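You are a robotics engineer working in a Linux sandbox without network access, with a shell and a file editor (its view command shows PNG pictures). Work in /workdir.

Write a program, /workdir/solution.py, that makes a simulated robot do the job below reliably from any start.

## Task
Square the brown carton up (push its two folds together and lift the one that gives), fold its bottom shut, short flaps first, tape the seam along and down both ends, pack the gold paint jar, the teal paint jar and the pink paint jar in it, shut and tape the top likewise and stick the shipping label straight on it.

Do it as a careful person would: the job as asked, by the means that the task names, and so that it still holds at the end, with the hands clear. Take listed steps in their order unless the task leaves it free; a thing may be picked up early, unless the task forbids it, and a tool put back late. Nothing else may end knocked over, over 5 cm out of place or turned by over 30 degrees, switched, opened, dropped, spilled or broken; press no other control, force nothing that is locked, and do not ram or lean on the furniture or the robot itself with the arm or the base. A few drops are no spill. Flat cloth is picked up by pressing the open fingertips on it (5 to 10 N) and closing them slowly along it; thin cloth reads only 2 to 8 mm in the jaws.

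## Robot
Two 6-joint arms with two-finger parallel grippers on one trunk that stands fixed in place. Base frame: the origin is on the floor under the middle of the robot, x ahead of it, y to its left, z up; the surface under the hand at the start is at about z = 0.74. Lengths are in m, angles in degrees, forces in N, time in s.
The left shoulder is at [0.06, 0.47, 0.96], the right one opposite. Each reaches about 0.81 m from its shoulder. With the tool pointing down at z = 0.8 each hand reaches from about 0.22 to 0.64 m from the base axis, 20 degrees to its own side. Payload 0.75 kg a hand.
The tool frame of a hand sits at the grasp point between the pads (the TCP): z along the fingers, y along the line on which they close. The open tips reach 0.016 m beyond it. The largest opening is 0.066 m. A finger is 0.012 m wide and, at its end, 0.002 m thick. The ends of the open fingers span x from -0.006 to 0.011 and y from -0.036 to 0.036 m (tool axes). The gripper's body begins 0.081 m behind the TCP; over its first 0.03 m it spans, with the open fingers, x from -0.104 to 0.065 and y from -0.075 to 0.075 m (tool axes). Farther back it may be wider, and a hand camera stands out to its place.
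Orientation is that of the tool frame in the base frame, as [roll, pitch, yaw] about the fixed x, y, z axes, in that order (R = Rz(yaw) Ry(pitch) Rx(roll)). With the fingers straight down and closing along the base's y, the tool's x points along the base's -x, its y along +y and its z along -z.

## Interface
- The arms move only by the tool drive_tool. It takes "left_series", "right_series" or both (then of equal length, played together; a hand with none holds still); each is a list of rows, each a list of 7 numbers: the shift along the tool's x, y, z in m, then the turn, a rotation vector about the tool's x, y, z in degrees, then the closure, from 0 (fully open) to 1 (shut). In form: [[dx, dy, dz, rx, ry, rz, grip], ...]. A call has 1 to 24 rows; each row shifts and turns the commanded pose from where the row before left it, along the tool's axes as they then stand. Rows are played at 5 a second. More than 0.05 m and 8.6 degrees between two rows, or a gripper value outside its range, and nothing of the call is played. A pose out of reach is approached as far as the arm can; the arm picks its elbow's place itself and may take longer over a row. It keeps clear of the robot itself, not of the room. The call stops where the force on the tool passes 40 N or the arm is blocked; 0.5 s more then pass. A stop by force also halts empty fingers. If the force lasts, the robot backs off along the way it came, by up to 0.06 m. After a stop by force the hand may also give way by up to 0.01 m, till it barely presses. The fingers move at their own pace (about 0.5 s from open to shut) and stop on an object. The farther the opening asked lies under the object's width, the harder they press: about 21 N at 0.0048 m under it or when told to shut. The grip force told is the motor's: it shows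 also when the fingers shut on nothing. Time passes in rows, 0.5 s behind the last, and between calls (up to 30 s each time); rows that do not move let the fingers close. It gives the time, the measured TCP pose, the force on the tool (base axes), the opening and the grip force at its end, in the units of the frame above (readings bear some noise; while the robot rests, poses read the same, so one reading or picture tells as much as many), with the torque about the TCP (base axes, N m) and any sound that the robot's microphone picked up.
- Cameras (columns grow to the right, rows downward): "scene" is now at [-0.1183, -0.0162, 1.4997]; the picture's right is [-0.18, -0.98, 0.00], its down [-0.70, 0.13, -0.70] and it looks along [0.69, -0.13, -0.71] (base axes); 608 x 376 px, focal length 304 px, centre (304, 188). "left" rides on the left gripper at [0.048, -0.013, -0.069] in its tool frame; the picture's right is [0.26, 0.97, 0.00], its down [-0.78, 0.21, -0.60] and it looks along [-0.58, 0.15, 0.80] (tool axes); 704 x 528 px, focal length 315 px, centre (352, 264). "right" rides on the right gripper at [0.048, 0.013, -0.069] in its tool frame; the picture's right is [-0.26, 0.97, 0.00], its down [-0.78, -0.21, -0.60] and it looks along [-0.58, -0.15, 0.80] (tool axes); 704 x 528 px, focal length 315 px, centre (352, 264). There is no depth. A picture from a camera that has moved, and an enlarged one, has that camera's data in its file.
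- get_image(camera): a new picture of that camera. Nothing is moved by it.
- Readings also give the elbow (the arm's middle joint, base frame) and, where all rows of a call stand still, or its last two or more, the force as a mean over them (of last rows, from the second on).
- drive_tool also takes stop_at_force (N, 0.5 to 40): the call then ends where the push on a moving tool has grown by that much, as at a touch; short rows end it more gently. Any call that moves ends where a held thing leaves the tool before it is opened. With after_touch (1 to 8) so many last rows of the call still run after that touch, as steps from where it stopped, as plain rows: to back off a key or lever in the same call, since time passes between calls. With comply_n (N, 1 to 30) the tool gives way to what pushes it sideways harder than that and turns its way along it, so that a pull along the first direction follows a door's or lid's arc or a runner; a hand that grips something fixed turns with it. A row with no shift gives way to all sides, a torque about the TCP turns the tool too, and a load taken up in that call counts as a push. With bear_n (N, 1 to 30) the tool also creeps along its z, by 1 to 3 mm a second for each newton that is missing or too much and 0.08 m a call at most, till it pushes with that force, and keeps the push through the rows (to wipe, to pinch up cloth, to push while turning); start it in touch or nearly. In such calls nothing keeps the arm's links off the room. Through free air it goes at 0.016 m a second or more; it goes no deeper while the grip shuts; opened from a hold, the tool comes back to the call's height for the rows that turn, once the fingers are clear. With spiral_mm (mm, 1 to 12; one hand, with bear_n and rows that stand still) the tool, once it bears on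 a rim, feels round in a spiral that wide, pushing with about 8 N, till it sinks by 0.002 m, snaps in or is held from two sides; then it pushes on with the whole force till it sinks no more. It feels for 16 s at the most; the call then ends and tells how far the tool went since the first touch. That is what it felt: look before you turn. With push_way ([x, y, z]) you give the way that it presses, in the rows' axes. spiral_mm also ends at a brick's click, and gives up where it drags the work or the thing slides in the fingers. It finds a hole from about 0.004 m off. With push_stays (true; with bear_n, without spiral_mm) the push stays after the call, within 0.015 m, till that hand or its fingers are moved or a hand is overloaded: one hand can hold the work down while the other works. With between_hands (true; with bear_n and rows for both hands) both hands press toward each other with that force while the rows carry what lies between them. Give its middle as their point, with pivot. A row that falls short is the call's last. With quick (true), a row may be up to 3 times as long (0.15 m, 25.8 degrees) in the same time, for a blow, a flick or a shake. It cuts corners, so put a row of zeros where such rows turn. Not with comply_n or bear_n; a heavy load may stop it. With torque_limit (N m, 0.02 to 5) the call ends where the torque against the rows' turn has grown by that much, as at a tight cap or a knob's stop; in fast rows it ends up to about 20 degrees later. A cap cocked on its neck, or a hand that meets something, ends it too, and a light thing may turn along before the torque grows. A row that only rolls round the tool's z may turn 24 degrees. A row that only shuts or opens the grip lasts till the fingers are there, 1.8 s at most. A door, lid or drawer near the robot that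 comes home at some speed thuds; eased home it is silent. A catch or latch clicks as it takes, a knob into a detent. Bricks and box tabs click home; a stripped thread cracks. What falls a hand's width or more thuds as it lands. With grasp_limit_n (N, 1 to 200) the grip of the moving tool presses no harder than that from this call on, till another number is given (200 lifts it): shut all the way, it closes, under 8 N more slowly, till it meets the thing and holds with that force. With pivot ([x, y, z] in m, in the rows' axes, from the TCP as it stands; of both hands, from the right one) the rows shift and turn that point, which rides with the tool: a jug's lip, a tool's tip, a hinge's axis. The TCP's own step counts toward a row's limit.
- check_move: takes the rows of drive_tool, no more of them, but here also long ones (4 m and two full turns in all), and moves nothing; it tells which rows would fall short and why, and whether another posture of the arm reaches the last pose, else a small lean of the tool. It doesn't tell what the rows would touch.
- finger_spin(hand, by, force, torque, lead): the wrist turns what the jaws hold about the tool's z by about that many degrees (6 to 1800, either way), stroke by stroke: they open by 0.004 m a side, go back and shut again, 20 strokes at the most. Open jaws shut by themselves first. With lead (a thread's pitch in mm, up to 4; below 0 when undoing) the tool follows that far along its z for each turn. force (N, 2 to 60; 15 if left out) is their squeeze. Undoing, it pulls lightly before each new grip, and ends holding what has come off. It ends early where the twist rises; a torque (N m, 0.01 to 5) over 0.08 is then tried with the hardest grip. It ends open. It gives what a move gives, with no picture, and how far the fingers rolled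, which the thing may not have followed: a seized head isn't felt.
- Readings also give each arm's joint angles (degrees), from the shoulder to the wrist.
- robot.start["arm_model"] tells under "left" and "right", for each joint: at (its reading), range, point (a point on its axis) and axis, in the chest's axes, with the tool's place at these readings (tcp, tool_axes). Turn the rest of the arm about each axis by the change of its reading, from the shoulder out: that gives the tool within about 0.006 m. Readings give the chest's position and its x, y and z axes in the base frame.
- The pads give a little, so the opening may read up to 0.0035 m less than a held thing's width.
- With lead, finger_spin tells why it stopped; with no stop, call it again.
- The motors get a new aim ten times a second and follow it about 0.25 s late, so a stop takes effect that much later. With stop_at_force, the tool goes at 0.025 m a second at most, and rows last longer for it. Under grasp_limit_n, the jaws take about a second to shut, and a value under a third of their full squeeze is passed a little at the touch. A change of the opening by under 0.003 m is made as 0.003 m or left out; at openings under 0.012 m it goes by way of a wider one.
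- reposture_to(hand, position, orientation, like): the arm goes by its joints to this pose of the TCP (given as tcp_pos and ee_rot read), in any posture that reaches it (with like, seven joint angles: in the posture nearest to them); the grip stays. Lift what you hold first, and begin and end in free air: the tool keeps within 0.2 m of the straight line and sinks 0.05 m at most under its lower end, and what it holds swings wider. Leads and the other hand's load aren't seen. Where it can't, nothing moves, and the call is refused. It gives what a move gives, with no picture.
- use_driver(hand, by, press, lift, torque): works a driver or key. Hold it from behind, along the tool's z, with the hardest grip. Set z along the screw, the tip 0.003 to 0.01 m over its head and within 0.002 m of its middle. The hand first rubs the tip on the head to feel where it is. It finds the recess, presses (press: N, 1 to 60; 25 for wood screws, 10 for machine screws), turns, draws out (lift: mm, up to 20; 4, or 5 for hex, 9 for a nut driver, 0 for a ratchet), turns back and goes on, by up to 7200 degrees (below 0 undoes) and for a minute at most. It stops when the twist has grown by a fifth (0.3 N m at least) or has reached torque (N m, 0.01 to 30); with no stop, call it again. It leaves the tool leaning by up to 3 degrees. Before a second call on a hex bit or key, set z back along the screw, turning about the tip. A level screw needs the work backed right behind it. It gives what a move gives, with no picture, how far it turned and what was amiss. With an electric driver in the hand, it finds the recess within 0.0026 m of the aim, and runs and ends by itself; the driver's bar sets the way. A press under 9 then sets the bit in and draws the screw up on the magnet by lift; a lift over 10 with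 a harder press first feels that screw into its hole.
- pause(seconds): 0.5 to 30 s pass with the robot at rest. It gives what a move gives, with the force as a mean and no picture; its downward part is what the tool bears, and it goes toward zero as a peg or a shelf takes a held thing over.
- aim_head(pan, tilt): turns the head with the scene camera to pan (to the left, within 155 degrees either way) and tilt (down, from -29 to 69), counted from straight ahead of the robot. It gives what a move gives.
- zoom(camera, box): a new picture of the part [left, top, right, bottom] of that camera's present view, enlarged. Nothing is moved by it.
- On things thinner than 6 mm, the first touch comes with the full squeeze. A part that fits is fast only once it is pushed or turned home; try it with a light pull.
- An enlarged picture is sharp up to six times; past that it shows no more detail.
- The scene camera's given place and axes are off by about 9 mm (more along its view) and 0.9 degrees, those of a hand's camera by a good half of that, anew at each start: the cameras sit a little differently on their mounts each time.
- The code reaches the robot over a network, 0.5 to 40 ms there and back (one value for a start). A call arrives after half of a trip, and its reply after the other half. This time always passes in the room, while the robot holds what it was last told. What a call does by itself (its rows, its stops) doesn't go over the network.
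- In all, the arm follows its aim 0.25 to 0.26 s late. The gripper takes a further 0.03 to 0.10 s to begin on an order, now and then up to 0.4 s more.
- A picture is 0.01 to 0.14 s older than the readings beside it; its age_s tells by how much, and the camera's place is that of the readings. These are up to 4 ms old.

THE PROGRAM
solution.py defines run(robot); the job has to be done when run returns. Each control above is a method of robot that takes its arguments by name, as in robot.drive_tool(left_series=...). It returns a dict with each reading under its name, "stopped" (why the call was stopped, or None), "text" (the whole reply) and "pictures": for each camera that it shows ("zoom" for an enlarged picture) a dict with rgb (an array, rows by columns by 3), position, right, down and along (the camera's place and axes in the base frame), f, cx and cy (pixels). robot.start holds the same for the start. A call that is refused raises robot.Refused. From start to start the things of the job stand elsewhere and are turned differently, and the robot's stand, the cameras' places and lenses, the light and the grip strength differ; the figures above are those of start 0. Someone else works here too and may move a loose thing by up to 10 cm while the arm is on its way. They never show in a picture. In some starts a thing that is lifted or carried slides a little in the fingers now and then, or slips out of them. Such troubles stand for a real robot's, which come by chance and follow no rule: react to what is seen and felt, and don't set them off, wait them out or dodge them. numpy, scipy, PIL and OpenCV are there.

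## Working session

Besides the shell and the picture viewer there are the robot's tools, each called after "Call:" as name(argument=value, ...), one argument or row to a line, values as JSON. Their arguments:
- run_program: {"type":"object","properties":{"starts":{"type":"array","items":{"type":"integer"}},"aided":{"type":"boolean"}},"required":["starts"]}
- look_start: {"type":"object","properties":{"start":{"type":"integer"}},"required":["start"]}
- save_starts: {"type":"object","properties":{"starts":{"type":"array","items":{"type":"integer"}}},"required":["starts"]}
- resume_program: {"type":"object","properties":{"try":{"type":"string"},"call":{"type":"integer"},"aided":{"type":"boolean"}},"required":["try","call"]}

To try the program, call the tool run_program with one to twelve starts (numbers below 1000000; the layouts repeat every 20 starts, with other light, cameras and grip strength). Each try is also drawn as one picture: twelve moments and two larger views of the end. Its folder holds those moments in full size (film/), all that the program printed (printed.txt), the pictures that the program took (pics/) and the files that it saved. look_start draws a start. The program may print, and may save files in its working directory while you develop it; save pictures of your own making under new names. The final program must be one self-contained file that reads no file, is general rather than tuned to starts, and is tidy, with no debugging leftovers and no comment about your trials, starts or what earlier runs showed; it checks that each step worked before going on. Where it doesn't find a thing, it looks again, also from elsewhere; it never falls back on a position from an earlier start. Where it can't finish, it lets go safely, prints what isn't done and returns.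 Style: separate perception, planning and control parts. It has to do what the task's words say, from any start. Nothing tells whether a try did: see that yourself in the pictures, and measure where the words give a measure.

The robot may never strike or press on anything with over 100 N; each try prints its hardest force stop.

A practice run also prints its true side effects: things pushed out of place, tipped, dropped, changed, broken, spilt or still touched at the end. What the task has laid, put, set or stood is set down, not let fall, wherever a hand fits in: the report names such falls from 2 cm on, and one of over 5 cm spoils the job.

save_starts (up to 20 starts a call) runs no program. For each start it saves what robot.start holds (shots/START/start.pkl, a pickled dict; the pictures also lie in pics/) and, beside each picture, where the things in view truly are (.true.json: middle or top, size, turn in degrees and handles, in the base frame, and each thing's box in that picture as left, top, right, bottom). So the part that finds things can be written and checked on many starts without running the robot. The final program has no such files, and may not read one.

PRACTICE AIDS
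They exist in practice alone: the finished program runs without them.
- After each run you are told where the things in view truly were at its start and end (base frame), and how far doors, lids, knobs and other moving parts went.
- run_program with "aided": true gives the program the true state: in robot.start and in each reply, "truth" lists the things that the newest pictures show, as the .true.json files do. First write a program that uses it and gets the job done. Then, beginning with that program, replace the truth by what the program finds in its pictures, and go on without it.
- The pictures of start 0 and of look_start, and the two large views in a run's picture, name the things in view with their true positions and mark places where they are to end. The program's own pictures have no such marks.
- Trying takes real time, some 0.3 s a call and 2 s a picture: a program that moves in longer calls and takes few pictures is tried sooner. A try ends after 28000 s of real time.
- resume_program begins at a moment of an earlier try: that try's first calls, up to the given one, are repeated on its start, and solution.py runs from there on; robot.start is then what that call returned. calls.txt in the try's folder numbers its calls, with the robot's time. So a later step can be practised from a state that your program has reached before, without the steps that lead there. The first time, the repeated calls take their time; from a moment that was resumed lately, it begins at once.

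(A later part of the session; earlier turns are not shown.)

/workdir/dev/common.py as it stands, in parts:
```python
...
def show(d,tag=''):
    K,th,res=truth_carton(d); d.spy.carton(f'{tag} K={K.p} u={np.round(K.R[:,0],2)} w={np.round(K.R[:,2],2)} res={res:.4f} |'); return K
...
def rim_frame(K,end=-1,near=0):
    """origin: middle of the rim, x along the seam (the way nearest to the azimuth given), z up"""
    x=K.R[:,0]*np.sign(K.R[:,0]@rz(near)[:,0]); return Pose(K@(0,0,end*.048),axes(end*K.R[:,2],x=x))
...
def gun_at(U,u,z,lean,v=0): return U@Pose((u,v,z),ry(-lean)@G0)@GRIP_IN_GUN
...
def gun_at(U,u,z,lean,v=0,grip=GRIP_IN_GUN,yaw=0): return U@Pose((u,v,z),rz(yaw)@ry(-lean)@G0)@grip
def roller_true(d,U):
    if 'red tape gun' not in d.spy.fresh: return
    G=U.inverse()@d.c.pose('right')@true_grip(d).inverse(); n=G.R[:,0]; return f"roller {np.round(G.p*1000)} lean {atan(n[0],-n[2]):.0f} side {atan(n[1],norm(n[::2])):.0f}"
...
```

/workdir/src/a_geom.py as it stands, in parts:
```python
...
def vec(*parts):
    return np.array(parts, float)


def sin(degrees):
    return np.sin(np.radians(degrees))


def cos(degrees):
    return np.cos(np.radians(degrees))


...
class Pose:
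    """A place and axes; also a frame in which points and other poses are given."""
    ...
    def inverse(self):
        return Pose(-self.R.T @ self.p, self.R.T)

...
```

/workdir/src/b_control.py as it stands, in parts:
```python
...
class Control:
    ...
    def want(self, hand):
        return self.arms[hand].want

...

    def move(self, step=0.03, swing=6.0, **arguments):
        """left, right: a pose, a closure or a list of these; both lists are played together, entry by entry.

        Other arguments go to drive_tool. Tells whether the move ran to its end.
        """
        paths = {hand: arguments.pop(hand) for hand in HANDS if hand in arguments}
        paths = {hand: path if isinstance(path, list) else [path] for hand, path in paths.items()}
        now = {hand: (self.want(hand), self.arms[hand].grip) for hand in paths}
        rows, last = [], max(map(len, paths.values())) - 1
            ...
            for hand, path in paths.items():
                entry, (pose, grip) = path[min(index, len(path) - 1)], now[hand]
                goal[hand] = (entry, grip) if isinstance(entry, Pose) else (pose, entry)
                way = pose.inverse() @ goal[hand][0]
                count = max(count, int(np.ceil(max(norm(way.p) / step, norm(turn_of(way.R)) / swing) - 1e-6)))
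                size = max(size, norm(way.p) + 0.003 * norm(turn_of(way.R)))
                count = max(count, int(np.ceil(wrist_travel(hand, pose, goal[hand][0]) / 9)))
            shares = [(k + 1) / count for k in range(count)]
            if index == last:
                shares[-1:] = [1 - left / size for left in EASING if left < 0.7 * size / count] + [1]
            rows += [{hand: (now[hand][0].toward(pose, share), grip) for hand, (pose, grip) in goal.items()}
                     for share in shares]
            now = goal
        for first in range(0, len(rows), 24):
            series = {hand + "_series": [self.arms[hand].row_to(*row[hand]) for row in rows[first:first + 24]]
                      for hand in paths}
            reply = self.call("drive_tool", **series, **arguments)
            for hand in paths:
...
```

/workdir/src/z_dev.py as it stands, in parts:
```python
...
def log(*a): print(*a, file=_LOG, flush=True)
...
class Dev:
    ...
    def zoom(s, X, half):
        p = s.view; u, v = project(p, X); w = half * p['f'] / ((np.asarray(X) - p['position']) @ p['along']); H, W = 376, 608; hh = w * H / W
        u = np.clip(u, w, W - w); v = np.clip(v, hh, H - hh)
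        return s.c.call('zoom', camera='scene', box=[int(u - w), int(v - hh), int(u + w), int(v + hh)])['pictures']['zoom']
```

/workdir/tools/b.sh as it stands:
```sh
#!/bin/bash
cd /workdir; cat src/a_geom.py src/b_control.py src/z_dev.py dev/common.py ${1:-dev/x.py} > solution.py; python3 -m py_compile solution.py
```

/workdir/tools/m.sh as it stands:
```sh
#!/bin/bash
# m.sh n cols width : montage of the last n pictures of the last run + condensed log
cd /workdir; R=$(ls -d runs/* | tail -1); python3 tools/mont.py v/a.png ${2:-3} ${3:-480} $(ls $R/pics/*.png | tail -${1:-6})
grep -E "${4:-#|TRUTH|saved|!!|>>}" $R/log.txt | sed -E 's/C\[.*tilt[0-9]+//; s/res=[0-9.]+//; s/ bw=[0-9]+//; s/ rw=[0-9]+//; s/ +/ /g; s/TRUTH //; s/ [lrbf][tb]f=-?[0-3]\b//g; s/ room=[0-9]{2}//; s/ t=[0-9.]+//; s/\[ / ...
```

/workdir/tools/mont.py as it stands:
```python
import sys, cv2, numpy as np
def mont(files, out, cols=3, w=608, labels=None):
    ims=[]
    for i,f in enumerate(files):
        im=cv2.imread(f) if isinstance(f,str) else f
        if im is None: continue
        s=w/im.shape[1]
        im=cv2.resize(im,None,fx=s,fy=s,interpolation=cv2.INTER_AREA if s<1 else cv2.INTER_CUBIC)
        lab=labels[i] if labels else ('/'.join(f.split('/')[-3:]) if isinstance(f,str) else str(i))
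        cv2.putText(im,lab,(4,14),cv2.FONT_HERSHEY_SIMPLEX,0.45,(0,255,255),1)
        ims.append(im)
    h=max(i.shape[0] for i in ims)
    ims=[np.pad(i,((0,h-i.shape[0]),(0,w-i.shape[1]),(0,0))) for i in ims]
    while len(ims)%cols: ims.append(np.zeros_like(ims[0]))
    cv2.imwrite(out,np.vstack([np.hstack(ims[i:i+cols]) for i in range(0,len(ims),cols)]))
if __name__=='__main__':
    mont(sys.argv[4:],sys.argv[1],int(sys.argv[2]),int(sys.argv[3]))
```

Call:
resume_program(
  try="070_start10",
  call=214,
  aided=true,
)

```text
start 10: the program ran to its end; ended at 478 s after 13 calls; force stops 0; side effects: order carton back bottom is still touched; order gun is still touched; picture: runs/071_start10/film.png
truly, at the start (base frame, m): brown carton middle [0.402, 0.021, 0.742], turned -88.0 degrees; gold paint jar middle [0.402, 0.213, 0.772], turned -104.0 degrees; brown carton inside top [0.36, 0.02, 0.818], turned -88.0 degrees; teal paint jar middle [0.441, 0.288, 0.772], turned -21.0 degrees; pink paint jar middle [0.544, 0.166, 0.772], turned 41.0 degrees; shipping label middle [0.601, 0.278, 0.815], turned -87.0 degrees; brown carton back bottom flap middle [0.32, -0.131, 0.751], turned to 0.0 degrees (shut 90.0, open 0.0); brown carton back wall middle [0.406, -0.129, 0.751], turned to 178.0 degrees (shut 90.0, open 0.0); brown carton front bottom flap middle [0.316, 0.019, 0.742], turned to 0.0 degrees (shut 90.0, open 0.0); brown carton left bottom flap middle [0.319, 0.054, 0.748], turned to 0.0 degrees (shut 90.0, open 0.0); brown carton left wall middle [0.401, 0.056, 0.748], turned to 2.0 degrees (shut 90.0, open 0.0); brown carton back top flap middle [0.492, -0.127, 0.751], turned to 0.0 degrees (shut 90.0, open 0.0); brown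 carton front top flap middle [0.488, 0.023, 0.742], turned to 0.0 degrees (shut 90.0, open 0.0); brown carton left top flap middle [0.484, 0.058, 0.748], turned to 0.0 degrees (shut 90.0, open 0.0); purple t-shirt middle [0.449, 0.453, 0.761], its own corners (two of the hem, then the upper outer ends) [[0.406, 0.445, 0.745], [0.392, 0.472, 0.742], [0.435, 0.408, 0.741], [0.392, 0.527, 0.741]], the middle of its top edge [0.488, 0.442, 0.746], 27% lying open; label feeder middle [0.627, 0.279, 0.777], turned -87.0 degrees
truly, at the end (base frame, m): brown carton middle [0.337, -0.184, 0.864], turned -35.0 degrees; gold paint jar middle [0.337, 0.337, 0.772], turned -93.0 degrees; brown carton inside top [0.38, -0.121, 0.906], turned -35.0 degrees; teal paint jar middle [0.502, 0.326, 0.772], turned -21.0 degrees; pink paint jar middle [0.554, 0.181, 0.772], turned 31.0 degrees; shipping label middle [0.601, 0.278, 0.815], turned -87.0 degrees; brown carton back bottom flap middle [0.407, -0.093, 0.912], turned to 90.3 degrees (shut 90.0, open 0.0); brown carton back wall middle [0.429, -0.061, 0.864], turned to 92.2 degrees (shut 90.0, open 0.0); brown carton front bottom flap middle [0.358, -0.153, 0.912], turned to 90.2 degrees (shut 90.0, open 0.0); brown carton left bottom flap middle [0.322, -0.082, 0.908], turned to 90.0 degrees (shut 90.0, open 0.0); brown carton right bottom flap middle [0.444, -0.164, 0.908], turned to 90.0 degrees (shut 90.0, open 0.0); red tape gun middle [0.483, -0.194, 1.158], turned 144.0 degrees; brown carton left wall middle [0.291, -0.059, 0.864], turned to 87.8 degrees (shut 90.0, open 0.0); brown carton right wall middle [0.474, -0.187, 0.864], turned to 87.8 degrees (shut 90.0, open 0.0); brown carton back top flap middle [0.43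, -0.059, 0.778], turned to -3.4 degrees (shut 90.0, open 0.0); brown carton left top flap middle [0.292, -0.059, 0.781], turned to 0.9 degrees (shut 90.0, open 0.0)
truly, parts that move: brown carton back bottom flap turns from 90 (shut) to 0 (open) degrees: 0 at the start, 0 to 90.3 on the way, 90.3 at the end; brown carton back wall turns from 90 (shut) to 0 (open) degrees: 178 at the start, 92.1 to 178 on the way, 92.2 at the end; brown carton front bottom flap turns from 90 (shut) to 0 (open) degrees: 0 at the start, 0 to 90.3 on the way, 90.2 at the end; brown carton left bottom flap turns from 90 (shut) to 0 (open) degrees: 0 at the start, 0 to 90 on the way, 90 at the end; brown carton left wall turns from 90 (shut) to 0 (open) degrees: 2 at the start, 2 to 87.9 on the way, 87.8 at the end; brown carton back top flap turns from 90 (shut) to 0 (open) degrees: 0 at the start, -3.4 to 0 on the way, -3.4 at the end; brown carton front top flap turns from 90 (shut) to 0 (open) degrees: 0 at the start, 0 to 8.1 on the way, 5.4 at the end; brown carton left top flap turns from 90 (shut) to 0 (open) degrees: 0 at the start, 0 to 1 on the way, 0.9 at the end
```

```bash
cd /workdir && tools/m.sh 1 1 480
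```

```text
 start K=[0.38 -0.1225 0.8637] u=[-0.81 0.58 -0. ] w=[0. 0. -1.] | bbf=90 fbf=90 ftf=8 lbf=90 lw=88 rbf=90
#215 r e=[-7 3 -3] r=[2 2 0] F=[-5 16 -4] w=0.0225
 >> [-0.086 -0.008 60. ] roller [-124. -5. -30.] lean 51 side -3
#216 r e=[-7 3 -2] r=[2 2 0] F=[-5 17 -4] w=0.0232
 >> [-0.08 -0.004 60. ] roller [-124. -3. -30.] lean 49 side -2
#217 r e=[-7 4 -2] r=[3 2 0] F=[-5 16 -4] w=0.0235
 >> [-0.074 0. 60. ] roller [-126. -8. -32.] lean 47 side -4
#218 r e=[-9 5 -3] r=[3 2 0] F=[-6 19 -5] w=0.024
 >> [-0.068 0.004 60. ] roller [-126. -13. -31.] lean 45 side -5
#219 r e=[-12 6 -4] r=[3 3 0] F=[-6 20 -6] w=0.0243
 !! ['heard: rip, snap']
 >> [-0.062 0.008 60. ] roller [-126. -16. -31.] lean 44 side -5
 K=[0.3815 -0.1227 0.8638] u=[-0.82 0.58 -0. ] w=[0. 0. -1.] | bbf=90 fbf=90 ftf=7 lbf=90 lw=88 rbf=90
#220 r e=[-12 5 3] r=[3 2 0] F=[-6 6 3] w=0.0243
 >> [-0.062 -0.004 60. ] roller [-126. -15. -37.] lean 44 side -5
#221 r e=[-12 5 1] r=[3 2 0] F=[-6 7 3] w=0.0243
 >> [-0.062 -0.016 60. ] roller [-126. -17. -51.] lean 44 side -5
#222 r e=[-2 1 -1] r=[1 1 -1] F=[0 15 -4] w=0.024
 >> [-0.09 -0.04 45. ] roller [-141. -17. -59.] lean 32 side -6
#223 r e=[-3 1 0] r=[1 1 0] F=[0 14 -3] w=0.0238
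 >> [-0.09 -0.04 35. ] roller [-140. -15. -51.] lean 23 side -6
#224 r e=[-3 2 3] r=[2 1 0] F=[0 14 0] w=0.0235
 >> [-0.09 -0.04 25. ] roller [-143. -14. -42.] lean 13 side -6
#225 r e=[-1 -1 1] r=[1 1 0] F=[-2 -13 -12] w=0.0227
 >> [-0.18 0. 15. ] roller [-217. 3. 0.] lean 6 side 0
 K=[0.3826 -0.1227 0.864 ] u=[-0.82 0.57 -0. ] w=[0. 0. -1.] | bbf=90 fbf=90 ftf=6 lbf=90 lw=88 rbf=90
#226 r e=[-1 1 1] r=[0 -1 0] F=[-17 -5 -20] w=0.0227
 >> [0.06 0.12 -10. ] roller [38. 1. 125.] lean -16 side -1
```

View /workdir/v/a.png

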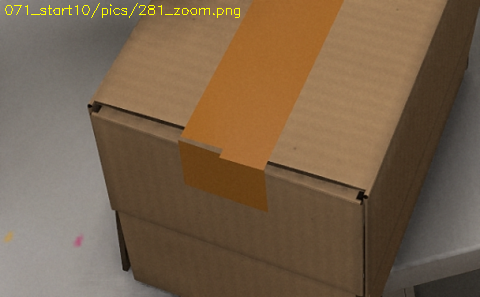

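```bash
cd /workdir
cat > dev/x.py <<'E'
def run(robot):
    d=Dev(robot,'/workdir/runs/070_start10/st_topend.pkl'); c=d.c; real=robot.start['text']
    K=show(d,'start'); U=rim_frame(K,near=-45); g=gun_at(U,-.095,-.004,8,grip=Pose((0,0,0))).inverse()@c.want('right')
    def to(*pts,step=.005,z=None):
        n=c.sounds.count('rip'); c.move(right=[gun_at(U,*p,grip=g) for p in pts],step=step,swing=3); log('   >>',np.round(pts[-1],3),roller_true(d,U))
        if z is not None: d.zoom(U@(z,0,.0),.12)
        return c.sounds.count('rip')-n
    to((-.1,.025,8),(-.115,.03,25),(-.122,.03,50),(-.125,-.005,72),step=.008)
    for u,z in ((-.1,-.005),(-.09,-.005),(-.09,.003),(-.09,.011),(-.09,.018),(-.09,.025),(-.09,.032)):
        if to((u,z,72)): break
    show(d); log(c.reading['right_joint angles'])
    to((-.13,z,72),(-.15,.04,50),(-.16,.06,15),step=.01); show(d); to((-.1,.1,0),(.06,.12,-10),step=.02,z=-.1)
E
tools/b.sh && python3 tools/dry.py
```

```text
dry ok 13 calls
```

Call:
resume_program(
  try="070_start10",
  call=207,
  aided=true,
)

```text
start 10: the program ran to its end; ended at 467 s after 13 calls; force stops 0; side effects: order carton back bottom is still touched; order gun is still touched; picture: runs/072_start10/film.png
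truly, at the start (base frame, m): brown carton middle [0.402, 0.021, 0.742], turned -88.0 degrees; gold paint jar middle [0.402, 0.213, 0.772], turned -104.0 degrees; brown carton inside top [0.36, 0.02, 0.818], turned -88.0 degrees; teal paint jar middle [0.441, 0.288, 0.772], turned -21.0 degrees; pink paint jar middle [0.544, 0.166, 0.772], turned 41.0 degrees; shipping label middle [0.601, 0.278, 0.815], turned -87.0 degrees; brown carton back bottom flap middle [0.32, -0.131, 0.751], turned to 0.0 degrees (shut 90.0, open 0.0); brown carton back wall middle [0.406, -0.129, 0.751], turned to 178.0 degrees (shut 90.0, open 0.0); brown carton front bottom flap middle [0.316, 0.019, 0.742], turned to 0.0 degrees (shut 90.0, open 0.0); brown carton left bottom flap middle [0.319, 0.054, 0.748], turned to 0.0 degrees (shut 90.0, open 0.0); brown carton left wall middle [0.401, 0.056, 0.748], turned to 2.0 degrees (shut 90.0, open 0.0); brown carton back top flap middle [0.492, -0.127, 0.751], turned to 0.0 degrees (shut 90.0, open 0.0); brown carton front top flap middle [0.488, 0.023, 0.742], turned to 0.0 degrees (shut 90.0, open 0.0); brown carton left top flap middle [0.484, 0.058, 0.748], turned to 0.0 degrees (shut 90.0, open 0.0); purple t-shirt middle [0.449, 0.453, 0.761], its own corners (two of the hem, then the upper outer ends) [[0.406, 0.445, 0.745], [0.392, 0.472, 0.742], [0.435, 0.408, 0.741], [0.392, 0.527, 0.741]], the middle of its top edge [0.488, 0.442, 0.746], 27% lying open; label feeder middle [0.627, 0.279, 0.777], turned -87.0 degrees
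truly, at the end (base frame, m): brown carton middle [0.334, -0.183, 0.863], turned -36.0 degrees; gold paint jar middle [0.337, 0.337, 0.772], turned -93.0 degrees; brown carton inside top [0.378, -0.121, 0.906], turned -36.0 degrees; teal paint jar middle [0.502, 0.326, 0.772], turned -21.0 degrees; pink paint jar middle [0.554, 0.181, 0.772], turned 31.0 degrees; shipping label middle [0.601, 0.278, 0.815], turned -87.0 degrees; brown carton back bottom flap middle [0.405, -0.093, 0.912], turned to 90.3 degrees (shut 90.0, open 0.0); brown carton back wall middle [0.427, -0.062, 0.864], turned to 92.2 degrees (shut 90.0, open 0.0); brown carton front bottom flap middle [0.356, -0.152, 0.912], turned to 90.2 degrees (shut 90.0, open 0.0); brown carton left bottom flap middle [0.32, -0.081, 0.908], turned to 90.0 degrees (shut 90.0, open 0.0); brown carton right bottom flap middle [0.441, -0.164, 0.908], turned to 90.0 degrees (shut 90.0, open 0.0); red tape gun middle [0.487, -0.194, 1.158], turned 147.0 degrees; brown carton left wall middle [0.29, -0.057, 0.864], turned to 87.8 degrees (shut 90.0, open 0.0); brown carton right wall middle [0.472, -0.188, 0.864], turned to 87.8 degrees (shut 90.0, open 0.0); brown carton back top flap middle [0.429, -0.059, 0.778], turned to -5.2 degrees (shut 90.0, open 0.0); brown carton left top flap middle [0.29, -0.058, 0.781], turned to 0.9 degrees (shut 90.0, open 0.0)
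truly, parts that move: brown carton back bottom flap turns from 90 (shut) to 0 (open) degrees: 0 at the start, 0 to 90.3 on the way, 90.3 at the end; brown carton back wall turns from 90 (shut) to 0 (open) degrees: 178 at the start, 92.1 to 178 on the way, 92.2 at the end; brown carton front bottom flap turns from 90 (shut) to 0 (open) degrees: 0 at the start, 0 to 90.3 on the way, 90.2 at the end; brown carton left bottom flap turns from 90 (shut) to 0 (open) degrees: 0 at the start, 0 to 90 on the way, 90 at the end; brown carton left wall turns from 90 (shut) to 0 (open) degrees: 2 at the start, 2 to 87.9 on the way, 87.8 at the end; brown carton back top flap turns from 90 (shut) to 0 (open) degrees: 0 at the start, -5.2 to 0 on the way, -5.2 at the end; brown carton front top flap turns from 90 (shut) to 0 (open) degrees: 0 at the start, 0 to 8 on the way, 8 at the end; brown carton left top flap turns from 90 (shut) to 0 (open) degrees: 0 at the start, 0 to 1 on the way, 0.9 at the end
```

```bash
cd /workdir && tools/m.sh 1 1 480; grep '^\[' runs/072*/log.txt
```

```text
 start K=[0.38 -0.1221 0.8634] u=[-0.81 0.58 0. ] w=[0. 0.01 -1. ] | bbf=90 fbf=90 lbf=90 lw=88 rbf=90
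#208 r e=[-2 0 0] r=[1 2 0] F=[1 -14 -9] w=0.0217
#209 r e=[-1 1 -1] r=[1 2 0] F=[4 -16 -4] w=0.0217
 >> [-0.125 -0.005 72. ] roller [-144. 0. -15.] lean 68 side -2
#210 r e=[-4 2 -4] r=[1 2 0] F=[-6 18 -6] w=0.022
 >> [-0.1 -0.005 72. ] roller [-124. -4. -22.] lean 67 side -2
#211 r e=[-7 4 -3] r=[2 2 0] F=[-7 19 -7] w=0.0225
 >> [-0.09 -0.005 72. ] roller [-124. -5. -30.] lean 64 side -3
#212 r e=[-6 3 -4] r=[2 2 0] F=[-1 0 -10] w=0.0225
 >> [-0.09 0.003 72. ] roller [-125. -5. -26.] lean 62 side -3
#213 r e=[-5 2 -4] r=[2 2 0] F=[-3 1 -10] w=0.0227
 >> [-0.09 0.011 72. ] roller [-125. -8. -18.] lean 62 side -4
#214 r e=[-5 3 -4] r=[2 2 0] F=[-2 1 -12] w=0.0227
 >> [-0.09 0.018 72. ] roller [-125. -8. -11.] lean 62 side -4
#215 r e=[-5 3 -4] r=[2 2 0] F=[-2 0 -11] w=0.0227
 >> [-0.09 0.025 72. ] roller [-125. -8. -4.] lean 62 side -4
#216 r e=[-3 2 -2] r=[2 2 0] F=[-2 0 -9] w=0.023
 >> [-0.09 0.032 72. ] roller [-122. -10. 6.] lean 63 side -5
 K=[0.3801 -0.1226 0.8637] u=[-0.81 0.58 0. ] w=[0. 0. -1.] | bbf=90 fbf=90 lbf=90 lw=88 rbf=90
#217 r e=[-2 0 0] r=[1 1 0] F=[1 14 3] w=0.0225
 !! ['heard: snap']
#218 r e=[-2 2 -2] r=[0 1 0] F=[1 5 -7] w=0.0225
 >> [-0.16 0.06 15. ] roller [-190. 6. 59.] lean 8 side 0
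 K=[0.3804 -0.1227 0.8637] u=[-0.81 0.58 0. ] w=[0. 0. -1.] | bbf=90 fbf=90 lbf=90 lw=88 rbf=90
#219 r e=[0 1 0] r=[0 0 0] F=[-16 -5 -18] w=0.0222
 >> [0.06 0.12 -10. ] roller [45. 4. 122.] lean -14 side -1
[99.7, 32.6, 0.0, 73.9, -73.7, 86.7, 32.2]
```

```bash
cd /workdir && python3 - <<'E'
s=open('src/b_control.py').read()
s=s.replace("def move(self, step=0.03, swing=6.0, **arguments):","def move(self, step=0.03, swing=6.0, ease=True, **arguments):").replace("            if index == last:\n","            if index == last and ease:\n")
open('src/b_control.py','w').write(s)
E
cat > dev/x.py <<'E'
def run(robot):
    d=Dev(robot,'/workdir/runs/070_start10/st_topend.pkl'); c=d.c; real=robot.start['text']
    K=show(d,'start'); U=rim_frame(K,near=-45); g=gun_at(U,-.095,-.004,8,grip=Pose((0,0,0))).inverse()@c.want('right')
    def to(*pts,step=.005,z=None,**k):
        n=c.sounds.count('rip'); c.move(right=[gun_at(U,*p,grip=g) for p in pts],step=step,swing=3,**k); log('   >>',np.round(pts[-1],3),roller_true(d,U))
        if z is not None: d.zoom(U@(z,0,.0),.12)
        return c.sounds.count('rip')-n
    to((-.1,.025,8),(-.115,.03,25),(-.122,.03,50),(-.125,-.005,66),step=.008)
    for u in (-.098,-.09,-.082):
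        if to((u,0,66),(u,0,66),(-.125,-.005,66),step=.047,ease=False): break
    show(d); log(c.reading['right_joint angles'])
    to((-.13,0,66),(-.15,.04,50),(-.16,.06,15),step=.01); show(d); to((-.1,.1,0),(.06,.12,-10),step=.02,z=-.1)
E
tools/b.sh && python3 tools/dry.py
```

```text
dry ok 9 calls
```

Call:
resume_program(
  try="070_start10",
  call=207,
  aided=true,
)

```text
start 10: the program ran to its end; ended at 461 s after 9 calls; force stops 0; side effects: order carton back bottom is still touched; order gun is still touched; picture: runs/073_start10/film.png
truly, at the start (base frame, m): brown carton middle [0.402, 0.021, 0.742], turned -88.0 degrees; gold paint jar middle [0.402, 0.213, 0.772], turned -104.0 degrees; brown carton inside top [0.36, 0.02, 0.818], turned -88.0 degrees; teal paint jar middle [0.441, 0.288, 0.772], turned -21.0 degrees; pink paint jar middle [0.544, 0.166, 0.772], turned 41.0 degrees; shipping label middle [0.601, 0.278, 0.815], turned -87.0 degrees; brown carton back bottom flap middle [0.32, -0.131, 0.751], turned to 0.0 degrees (shut 90.0, open 0.0); brown carton back wall middle [0.406, -0.129, 0.751], turned to 178.0 degrees (shut 90.0, open 0.0); brown carton front bottom flap middle [0.316, 0.019, 0.742], turned to 0.0 degrees (shut 90.0, open 0.0); brown carton left bottom flap middle [0.319, 0.054, 0.748], turned to 0.0 degrees (shut 90.0, open 0.0); brown carton left wall middle [0.401, 0.056, 0.748], turned to 2.0 degrees (shut 90.0, open 0.0); brown carton back top flap middle [0.492, -0.127, 0.751], turned to 0.0 degrees (shut 90.0, open 0.0); brown carton front top flap middle [0.488, 0.023, 0.742], turned to 0.0 degrees (shut 90.0, open 0.0); brown carton left top flap middle [0.484, 0.058, 0.748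], turned to 0.0 degrees (shut 90.0, open 0.0); purple t-shirt middle [0.449, 0.453, 0.761], its own corners (two of the hem, then the upper outer ends) [[0.406, 0.445, 0.745], [0.392, 0.472, 0.742], [0.435, 0.408, 0.741], [0.392, 0.527, 0.741]], the middle of its top edge [0.488, 0.442, 0.746], 27% lying open; label feeder middle [0.627, 0.279, 0.777], turned -87.0 degrees
truly, at the end (base frame, m): brown carton middle [0.334, -0.183, 0.863], turned -36.0 degrees; gold paint jar middle [0.337, 0.337, 0.772], turned -93.0 degrees; brown carton inside top [0.378, -0.121, 0.906], turned -36.0 degrees; teal paint jar middle [0.502, 0.326, 0.772], turned -21.0 degrees; pink paint jar middle [0.554, 0.181, 0.772], turned 31.0 degrees; shipping label middle [0.601, 0.278, 0.815], turned -87.0 degrees; brown carton back bottom flap middle [0.405, -0.093, 0.912], turned to 90.3 degrees (shut 90.0, open 0.0); brown carton back wall middle [0.427, -0.062, 0.864], turned to 92.2 degrees (shut 90.0, open 0.0); brown carton front bottom flap middle [0.356, -0.152, 0.911], turned to 90.2 degrees (shut 90.0, open 0.0); brown carton left bottom flap middle [0.32, -0.081, 0.908], turned to 90.0 degrees (shut 90.0, open 0.0); red tape gun middle [0.487, -0.193, 1.159], turned 147.0 degrees; brown carton left wall middle [0.289, -0.057, 0.864], turned to 87.8 degrees (shut 90.0, open 0.0); brown carton back top flap middle [0.429, -0.059, 0.778], turned to -5.2 degrees (shut 90.0, open 0.0); brown carton left top flap middle [0.29, -0.058, 0.781], turned to 0.9 degrees (shut 90.0, open 0.0); brown carton right top flap middle [0.472, -0.188, 0.781], turned to -1.0 degrees (shut 90.0, open 0.0); brown carton front top flap middle [0.337, -0.179, 0.777], turned to 7.8 degrees (shut 90.0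, open 0.0)
truly, parts that move: brown carton back bottom flap turns from 90 (shut) to 0 (open) degrees: 0 at the start, 0 to 90.3 on the way, 90.3 at the end; brown carton back wall turns from 90 (shut) to 0 (open) degrees: 178 at the start, 92.1 to 178 on the way, 92.2 at the end; brown carton front bottom flap turns from 90 (shut) to 0 (open) degrees: 0 at the start, 0 to 90.3 on the way, 90.2 at the end; brown carton left bottom flap turns from 90 (shut) to 0 (open) degrees: 0 at the start, 0 to 90 on the way, 90 at the end; brown carton left wall turns from 90 (shut) to 0 (open) degrees: 2 at the start, 2 to 87.9 on the way, 87.8 at the end; brown carton back top flap turns from 90 (shut) to 0 (open) degrees: 0 at the start, -5.4 to 0 on the way, -5.2 at the end; brown carton front top flap turns from 90 (shut) to 0 (open) degrees: 0 at the start, 0 to 8.1 on the way, 7.8 at the end; brown carton left top flap turns from 90 (shut) to 0 (open) degrees: 0 at the start, 0 to 0.9 on the way, 0.9 at the end
```

```bash
cd /workdir && tools/m.sh 1 1 480
```

```text
 start K=[0.38 -0.1221 0.8634] u=[-0.81 0.58 0. ] w=[0. 0.01 -1. ] | bbf=90 btf=-5 fbf=90 ftf=8 lbf=90 lw=88
#208 r e=[-2 0 0] r=[1 2 0] F=[1 -14 -9] w=0.0217
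#209 r e=[0 1 -1] r=[1 2 0] F=[3 -13 -4] w=0.0217
 >> [-0.125 -0.005 66. ] roller [-146. -0. -16.] lean 61 side -2
#210 r e=[-1 -1 -2] r=[1 2 0] F=[4 -15 -5] w=0.0217
 >> [-0.125 -0.005 66. ] roller [-145. -3. -17.] lean 61 side -2
#211 r e=[-1 0 -1] r=[1 2 0] F=[4 -15 -6] w=0.0222
 >> [-0.125 -0.005 66. ] roller [-151. -5. -23.] lean 59 side -2
#212 r e=[2 -1 1] r=[2 2 0] F=[3 -14 -6] w=0.023
 >> [-0.125 -0.005 66. ] roller [-153. -1. -28.] lean 56 side -2
 K=[0.3801 -0.1225 0.8636] u=[-0.81 0.58 0. ] w=[0. 0.01 -1. ] | bbf=90 btf=-5 fbf=90 ftf=8 lbf=90 lw=88
#213 r e=[-2 1 1] r=[1 1 0] F=[1 14 4] w=0.023
 !! ['heard: snap']
#214 r e=[-1 0 -1] r=[0 1 0] F=[-1 -1 -12] w=0.023
 >> [-0.16 0.06 15. ] roller [-191. 8. 60.] lean 7 side 1
 K=[0.3802 -0.1226 0.8636] u=[-0.81 0.58 0. ] w=[0. 0. -1.] | bbf=90 btf=-5 fbf=90 ftf=8 lbf=90 lw=88
#215 r e=[0 2 2] r=[0 0 0] F=[-17 -6 -19] w=0.0225
 >> [0.06 0.12 -10. ] roller [45. 3. 123.] lean -14 side -1
```

```bash
cd /workdir && cat > dev/x.py <<'E'
def run(robot):
    d=Dev(robot,'/workdir/runs/070_start10/st_topend.pkl'); c=d.c; real=robot.start['text']
    K=show(d,'start'); U=rim_frame(K,near=-45); g=gun_at(U,-.095,-.004,8,grip=Pose((0,0,0))).inverse()@c.want('right')
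    def to(*pts,step=.005,z=None,**k):
        n=len(c.sounds); c.move(right=[gun_at(U,*p,grip=g) for p in pts],step=step,swing=3,**k); log('   >>',np.round(pts[-1],3),roller_true(d,U))
        if z is not None: d.zoom(U@(z,0,.0),.12)
        return len(c.sounds)-n
    to((-.095,.025,8),(-.085,.035,35),(-.08,.035,62),step=.008); done=0
    for u,z in ((-.08,.014),(-.085,.011),(-.088,.008),(-.09,.004),(-.09,0),(-.09,-.005)):
        if to((u,z,62),step=.003): done=1; break
    show(d)
    if not done:
        for p in ((-.11,-.03,62),(-.098,-.035,52),(-.094,-.035,46),(-.09,-.035,40),(-.086,-.035,34)):
            if to(p): break
    to((-.13,-.02,40),(-.15,.04,40),(-.16,.06,15),step=.01); show(d); to((-.1,.1,0),(.06,.12,-10),step=.02,z=-.1)
E
tools/b.sh && python3 tools/dry.py
```

```text
dry ok 17 calls
```

Call:
resume_program(
  try="070_start10",
  call=207,
  aided=true,
)

```text
start 10: the program ran to its end; ended at 466 s after 13 calls; force stops 0; side effects: order carton back bottom is still touched; order gun is still touched; picture: runs/074_start10/film.png
truly, at the start (base frame, m): brown carton middle [0.402, 0.021, 0.742], turned -88.0 degrees; gold paint jar middle [0.402, 0.213, 0.772], turned -104.0 degrees; brown carton inside top [0.36, 0.02, 0.818], turned -88.0 degrees; teal paint jar middle [0.441, 0.288, 0.772], turned -21.0 degrees; pink paint jar middle [0.544, 0.166, 0.772], turned 41.0 degrees; shipping label middle [0.601, 0.278, 0.815], turned -87.0 degrees; brown carton back bottom flap middle [0.32, -0.131, 0.751], turned to 0.0 degrees (shut 90.0, open 0.0); brown carton back wall middle [0.406, -0.129, 0.751], turned to 178.0 degrees (shut 90.0, open 0.0); brown carton front bottom flap middle [0.316, 0.019,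 0.742], turned to 0.0 degrees (shut 90.0, open 0.0); brown carton left bottom flap middle [0.319, 0.054, 0.748], turned to 0.0 degrees (shut 90.0, open 0.0); brown carton left wall middle [0.401, 0.056, 0.748], turned to 2.0 degrees (shut 90.0, open 0.0); brown carton back top flap middle [0.492, -0.127, 0.751], turned to 0.0 degrees (shut 90.0, open 0.0); brown carton front top flap middle [0.488, 0.023, 0.742], turned to 0.0 degrees (shut 90.0, open 0.0); brown carton left top flap middle [0.484, 0.058, 0.748], turned to 0.0 degrees (shut 90.0, open 0.0); purple t-shirt middle [0.449, 0.453, 0.761], its own corners (two of the hem, then the upper outer ends) [[0.406, 0.445, 0.745], [0.392, 0.472, 0.742], [0.435, 0.408, 0.741], [0.392, 0.527, 0.741]], the middle of its top edge [0.488, 0.442, 0.746], 27% lying open; label feeder middle [0.627, 0.279, 0.777], turned -87.0 degrees
truly, at the end (base frame, m): brown carton middle [0.334, -0.183, 0.863], turned -36.0 degrees; gold paint jar middle [0.337, 0.337, 0.772], turned -93.0 degrees; brown carton inside top [0.378, -0.121, 0.906], turned -36.0 degrees; teal paint jar middle [0.502, 0.326, 0.772], turned -21.0 degrees; pink paint jar middle [0.554, 0.181, 0.772], turned 31.0 degrees; shipping label middle [0.601, 0.278, 0.815], turned -87.0 degrees; brown carton back bottom flap middle [0.405, -0.092, 0.912], turned to 90.3 degrees (shut 90.0, open 0.0); brown carton back wall middle [0.428, -0.061, 0.864], turned to 92.2 degrees (shut 90.0, open 0.0); brown carton front bottom flap middle [0.356, -0.152, 0.912], turned to 90.2 degrees (shut 90.0, open 0.0); brown carton left bottom flap middle [0.32, -0.08, 0.908], turned to 90.3 degrees (shut 90.0, open 0.0); red tape gun middle [0.485, -0.194, 1.159], turned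 149.0 degrees; brown carton left wall middle [0.29, -0.057, 0.864], turned to 87.8 degrees (shut 90.0, open 0.0); brown carton back top flap middle [0.43, -0.058, 0.778], turned to -4.7 degrees (shut 90.0, open 0.0); brown carton left top flap middle [0.29, -0.057, 0.781], turned to 0.9 degrees (shut 90.0, open 0.0); brown carton right top flap middle [0.472, -0.187, 0.781], turned to -1.0 degrees (shut 90.0, open 0.0); brown carton front top flap middle [0.337, -0.179, 0.777], turned to 7.3 degrees (shut 90.0, open 0.0)
truly, parts that move: brown carton back bottom flap turns from 90 (shut) to 0 (open) degrees: 0 at the start, 0 to 90.3 on the way, 90.3 at the end; brown carton back wall turns from 90 (shut) to 0 (open) degrees: 178 at the start, 92.1 to 178 on the way, 92.2 at the end; brown carton front bottom flap turns from 90 (shut) to 0 (open) degrees: 0 at the start, 0 to 90.3 on the way, 90.2 at the end; brown carton left bottom flap turns from 90 (shut) to 0 (open) degrees: 0 at the start, 0 to 90.3 on the way, 90.3 at the end; brown carton left wall turns from 90 (shut) to 0 (open) degrees: 2 at the start, 2 to 87.9 on the way, 87.8 at the end; brown carton back top flap turns from 90 (shut) to 0 (open) degrees: 0 at the start, -5.4 to 0 on the way, -4.7 at the end; brown carton front top flap turns from 90 (shut) to 0 (open) degrees: 0 at the start, 0 to 8.1 on the way, 7.3 at the end; brown carton left top flap turns from 90 (shut) to 0 (open) degrees: 0 at the start, 0 to 0.9 on the way, 0.9 at the end
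```

```bash
cd /workdir && tools/m.sh 1 1 480
```

```text
 start K=[0.38 -0.1221 0.8634] u=[-0.81 0.58 0. ] w=[0. 0.01 -1. ] | bbf=90 btf=-5 fbf=90 ftf=8 lbf=90 lw=88
#208 r e=[-1 1 0] r=[1 2 0] F=[1 -11 -6] w=0.0217
#209 r e=[-2 1 -2] r=[1 2 0] F=[2 -15 -7] w=0.0217
 >> [-0.08 0.035 62. ] roller [-101. 1. 26.] lean 58 side -2
#210 r e=[-1 2 4] r=[1 0 0] F=[-1 3 5] w=0.0217
 >> [-0.08 0.014 62. ] roller [-98. 3. 15.] lean 59 side -1
#211 r e=[1 1 5] r=[0 0 0] F=[3 -13 -3] w=0.0217
 >> [-0.085 0.011 62. ] roller [-99. 4. 14.] lean 60 side -1
#212 r e=[1 1 6] r=[0 0 0] F=[3 -14 0] w=0.0217
 >> [-0.088 0.008 62. ] roller [-99. 4. 15.] lean 61 side -1
#213 r e=[1 2 7] r=[0 0 1] F=[2 -14 -1] w=0.022
 >> [-0.09 0.004 62. ] roller [-100. 5. 15.] lean 62 side -1
#214 r e=[0 3 9] r=[0 0 1] F=[-1 4 5] w=0.022
 >> [-0.09 0. 62. ] roller [-99. 7. 15.] lean 63 side -0
#215 r e=[0 3 10] r=[0 0 1] F=[-2 3 6] w=0.0222
 >> [-0.09 -0.005 62. ] roller [-98. 5. 14.] lean 64 side -1
 K=[0.3803 -0.122 0.8636] u=[-0.81 0.58 0. ] w=[0. 0. -1.] | bbf=90 btf=-5 fbf=90 ftf=8 lbf=90 lw=88
#216 r e=[2 2 13] r=[-2 -1 2] F=[4 -11 3] w=0.0243
 >> [-0.11 -0.03 62. ] roller [-102. 1. 16.] lean 72 side -2
#217 r e=[0 3 18] r=[-1 -1 2] F=[-3 13 7] w=0.0248
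 !! ['heard: rip']
 >> [-0.098 -0.035 52. ] roller [-84. 2. 16.] lean 62 side -2
#218 r e=[-1 1 1] r=[1 1 0] F=[2 15 5] w=0.0227
 !! ['heard: rip, snap']
 >> [-0.16 0.06 15. ] roller [-191. 5. 62.] lean 8 side 0
 K=[0.3808 -0.122 0.8636] u=[-0.81 0.58 0. ] w=[0. 0. -1.] | bbf=90 btf=-5 fbf=90 ftf=8 lbf=90 lw=88
#219 r e=[0 2 1] r=[0 -1 0] F=[-17 -6 -19] w=0.0225
 >> [0.06 0.12 -10. ] roller [41. 1. 125.] lean -15 side -1
```

View /workdir/v/a.png

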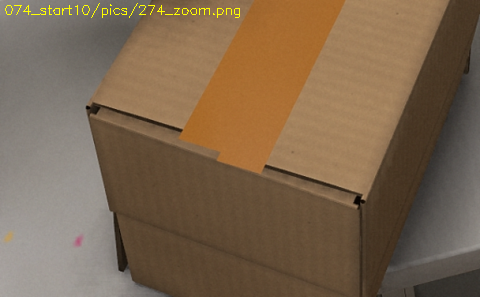

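```bash
cd /workdir
cat > dev/x.py <<'E'
def run(robot):
    d=Dev(robot,'/workdir/runs/070_start10/st_topend.pkl'); c=d.c; real=robot.start['text']
    K=show(d,'start'); U=rim_frame(K,near=-45); g=gun_at(U,-.095,-.004,8,grip=Pose((0,0,0))).inverse()@c.want('right')
    def to(*pts,step=.005,z=None,**k):
        n=len(c.sounds); c.move(right=[gun_at(U,*p,grip=g) for p in pts],step=step,swing=3,**k); log('   >>',np.round(pts[-1],3),roller_true(d,U))
        if z is not None: d.zoom(U@(z,0,.0),.12)
        return len(c.sounds)-n
    to((-.1,.025,8),(-.115,.03,25),(-.115,.035,50),(-.112,.024,66),step=.008)
    a=vec(sin(52),-cos(52)); b=vec(-cos(52),-sin(52)); p=vec(-.112,.024)
    for k in (0,.005,-.005):
        q=p+k*b; done=0
        for t in (.012,.02,.028):
            if to((*(q+t*a),66),step=.004): done=1; break
        show(d)
        if done: break
        to((*q,66))
    to((-.13,.03,60),(-.15,.04,40),(-.16,.06,15),step=.01); show(d); to((-.1,.1,0),(.06,.12,-10),step=.02,z=-.1)
E
tools/b.sh && python3 tools/dry.py
```

```text
dry ok 17 calls
```

Call:
resume_program(
  try="070_start10",
  call=207,
  aided=true,
)

```text
start 10: the program ran to its end; ended at 460 s after 8 calls; force stops 0; side effects: order carton back bottom is still touched; order gun is still touched; picture: runs/075_start10/film.png
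truly, at the start (base frame, m): brown carton middle [0.402, 0.021, 0.742], turned -88.0 degrees; gold paint jar middle [0.402, 0.213, 0.772], turned -104.0 degrees; brown carton inside top [0.36, 0.02, 0.818], turned -88.0 degrees; teal paint jar middle [0.441, 0.288, 0.772], turned -21.0 degrees; pink paint jar middle [0.544, 0.166, 0.772], turned 41.0 degrees; shipping label middle [0.601, 0.278, 0.815], turned -87.0 degrees; brown carton back bottom flap middle [0.32, -0.131, 0.751], turned to 0.0 degrees (shut 90.0, open 0.0); brown carton back wall middle [0.406, -0.129, 0.751], turned to 178.0 degrees (shut 90.0, open 0.0); brown carton front bottom flap middle [0.316, 0.019, 0.742], turned to 0.0 degrees (shut 90.0, open 0.0); brown carton left bottom flap middle [0.319, 0.054, 0.748], turned to 0.0 degrees (shut 90.0, open 0.0); brown carton left wall middle [0.401, 0.056, 0.748], turned to 2.0 degrees (shut 90.0, open 0.0); brown carton back top flap middle [0.492, -0.127, 0.751], turned to 0.0 degrees (shut 90.0, open 0.0); brown carton front top flap middle [0.488, 0.023, 0.742], turned to 0.0 degrees (shut 90.0, open 0.0); brown carton left top flap middle [0.484, 0.058, 0.748], turned to 0.0 degrees (shut 90.0, open 0.0); purple t-shirt middle [0.449, 0.453, 0.761], its own corners (two of the hem, then the upper outer ends) [[0.406, 0.445, 0.745], [0.392, 0.472, 0.742], [0.435, 0.408, 0.741], [0.392, 0.527, 0.741]], the middle of its top edge [0.488, 0.442, 0.746], 27% lying open; label feeder middle [0.627, 0.279, 0.777], turned -87.0 degrees
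truly, at the end (base frame, m): brown carton middle [0.333, -0.184, 0.863], turned -36.0 degrees; gold paint jar middle [0.337, 0.337, 0.772], turned -93.0 degrees; brown carton inside top [0.378, -0.121, 0.906], turned -36.0 degrees; teal paint jar middle [0.502, 0.326, 0.772], turned -21.0 degrees; pink paint jar middle [0.554, 0.181, 0.772], turned 31.0 degrees; shipping label middle [0.601, 0.278, 0.815], turned -87.0 degrees; brown carton back bottom flap middle [0.405, -0.093, 0.912], turned to 90.3 degrees (shut 90.0, open 0.0); brown carton back wall middle [0.427, -0.062, 0.864], turned to 92.2 degrees (shut 90.0, open 0.0); brown carton front bottom flap middle [0.356, -0.153, 0.911], turned to 90.2 degrees (shut 90.0, open 0.0); brown carton left bottom flap middle [0.32, -0.081, 0.908], turned to 90.0 degrees (shut 90.0, open 0.0); red tape gun middle [0.488, -0.195, 1.159], turned 148.0 degrees; brown carton left wall middle [0.289, -0.057, 0.864], turned to 87.8 degrees (shut 90.0, open 0.0); brown carton back top flap middle [0.429, -0.059, 0.778], turned to -5.3 degrees (shut 90.0, open 0.0); brown carton left top flap middle [0.29, -0.058, 0.781], turned to 0.9 degrees (shut 90.0, open 0.0); brown carton right top flap middle [0.472, -0.188, 0.781], turned to -1.0 degrees (shut 90.0, open 0.0); brown carton front top flap middle [0.337, -0.179, 0.777], turned to 7.9 degrees (shut 90.0, open 0.0)
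truly, parts that move: brown carton back bottom flap turns from 90 (shut) to 0 (open) degrees: 0 at the start, 0 to 90.3 on the way, 90.3 at the end; brown carton back wall turns from 90 (shut) to 0 (open) degrees: 178 at the start, 92.1 to 178 on the way, 92.2 at the end; brown carton front bottom flap turns from 90 (shut) to 0 (open) degrees: 0 at the start, 0 to 90.3 on the way, 90.2 at the end; brown carton left bottom flap turns from 90 (shut) to 0 (open) degrees: 0 at the start, 0 to 90 on the way, 90 at the end; brown carton left wall turns from 90 (shut) to 0 (open) degrees: 2 at the start, 2 to 87.9 on the way, 87.8 at the end; brown carton back top flap turns from 90 (shut) to 0 (open) degrees: 0 at the start, -5.4 to 0 on the way, -5.3 at the end; brown carton front top flap turns from 90 (shut) to 0 (open) degrees: 0 at the start, 0 to 8.1 on the way, 7.9 at the end; brown carton left top flap turns from 90 (shut) to 0 (open) degrees: 0 at the start, 0 to 0.9 on the way, 0.9 at the end
```

```bash
cd /workdir && tools/m.sh 1 1 400
```

```text
 start K=[0.38 -0.1221 0.8634] u=[-0.81 0.58 0. ] w=[0. 0.01 -1. ] | bbf=90 btf=-5 fbf=90 ftf=8 lbf=90 lw=88
#208 r e=[-2 1 -1] r=[1 2 0] F=[2 -14 -9] w=0.0217
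#209 r e=[-1 0 -3] r=[1 2 0] F=[3 -14 -5] w=0.0217
 >> [-0.112 0.024 66. ] roller [-132. 1. 13.] lean 62 side -1
#210 r e=[-2 1 -3] r=[1 2 0] F=[-4 18 -4] w=0.0217
 >> [-0.103 0.017 66. ] roller [-123. 0. 4.] lean 62 side -1
#211 r e=[-6 3 2] r=[2 1 1] F=[-6 19 -2] w=0.0217
 >> [-0.096 0.012 66. ] roller [-123. 0. 3.] lean 61 side -1
#212 r e=[-7 3 2] r=[3 2 1] F=[-4 11 -4] w=0.0222
 !! ['heard: rip']
 >> [-0.09 0.007 66. ] roller [-123. -4. -9.] lean 58 side -3
 K=[0.3799 -0.1227 0.8636] u=[-0.81 0.58 0. ] w=[0. 0. -1.] | bbf=90 btf=-5 fbf=90 ftf=8 lbf=90 lw=88
#213 r e=[-1 0 0] r=[1 1 0] F=[1 15 4] w=0.0222
 >> [-0.16 0.06 15. ] roller [-186. -1. 62.] lean 9 side -2
 K=[0.38 -0.1228 0.8636] u=[-0.81 0.58 0. ] w=[0. 0.01 -1. ] | bbf=90 btf=-5 fbf=90 ftf=8 lbf=90 lw=88
#214 r e=[-1 1 1] r=[0 -1 0] F=[-17 -6 -20] w=0.022
 !! ['heard: snap']
 >> [0.06 0.12 -10. ] roller [51. 2. 120.] lean -12 side -1
```

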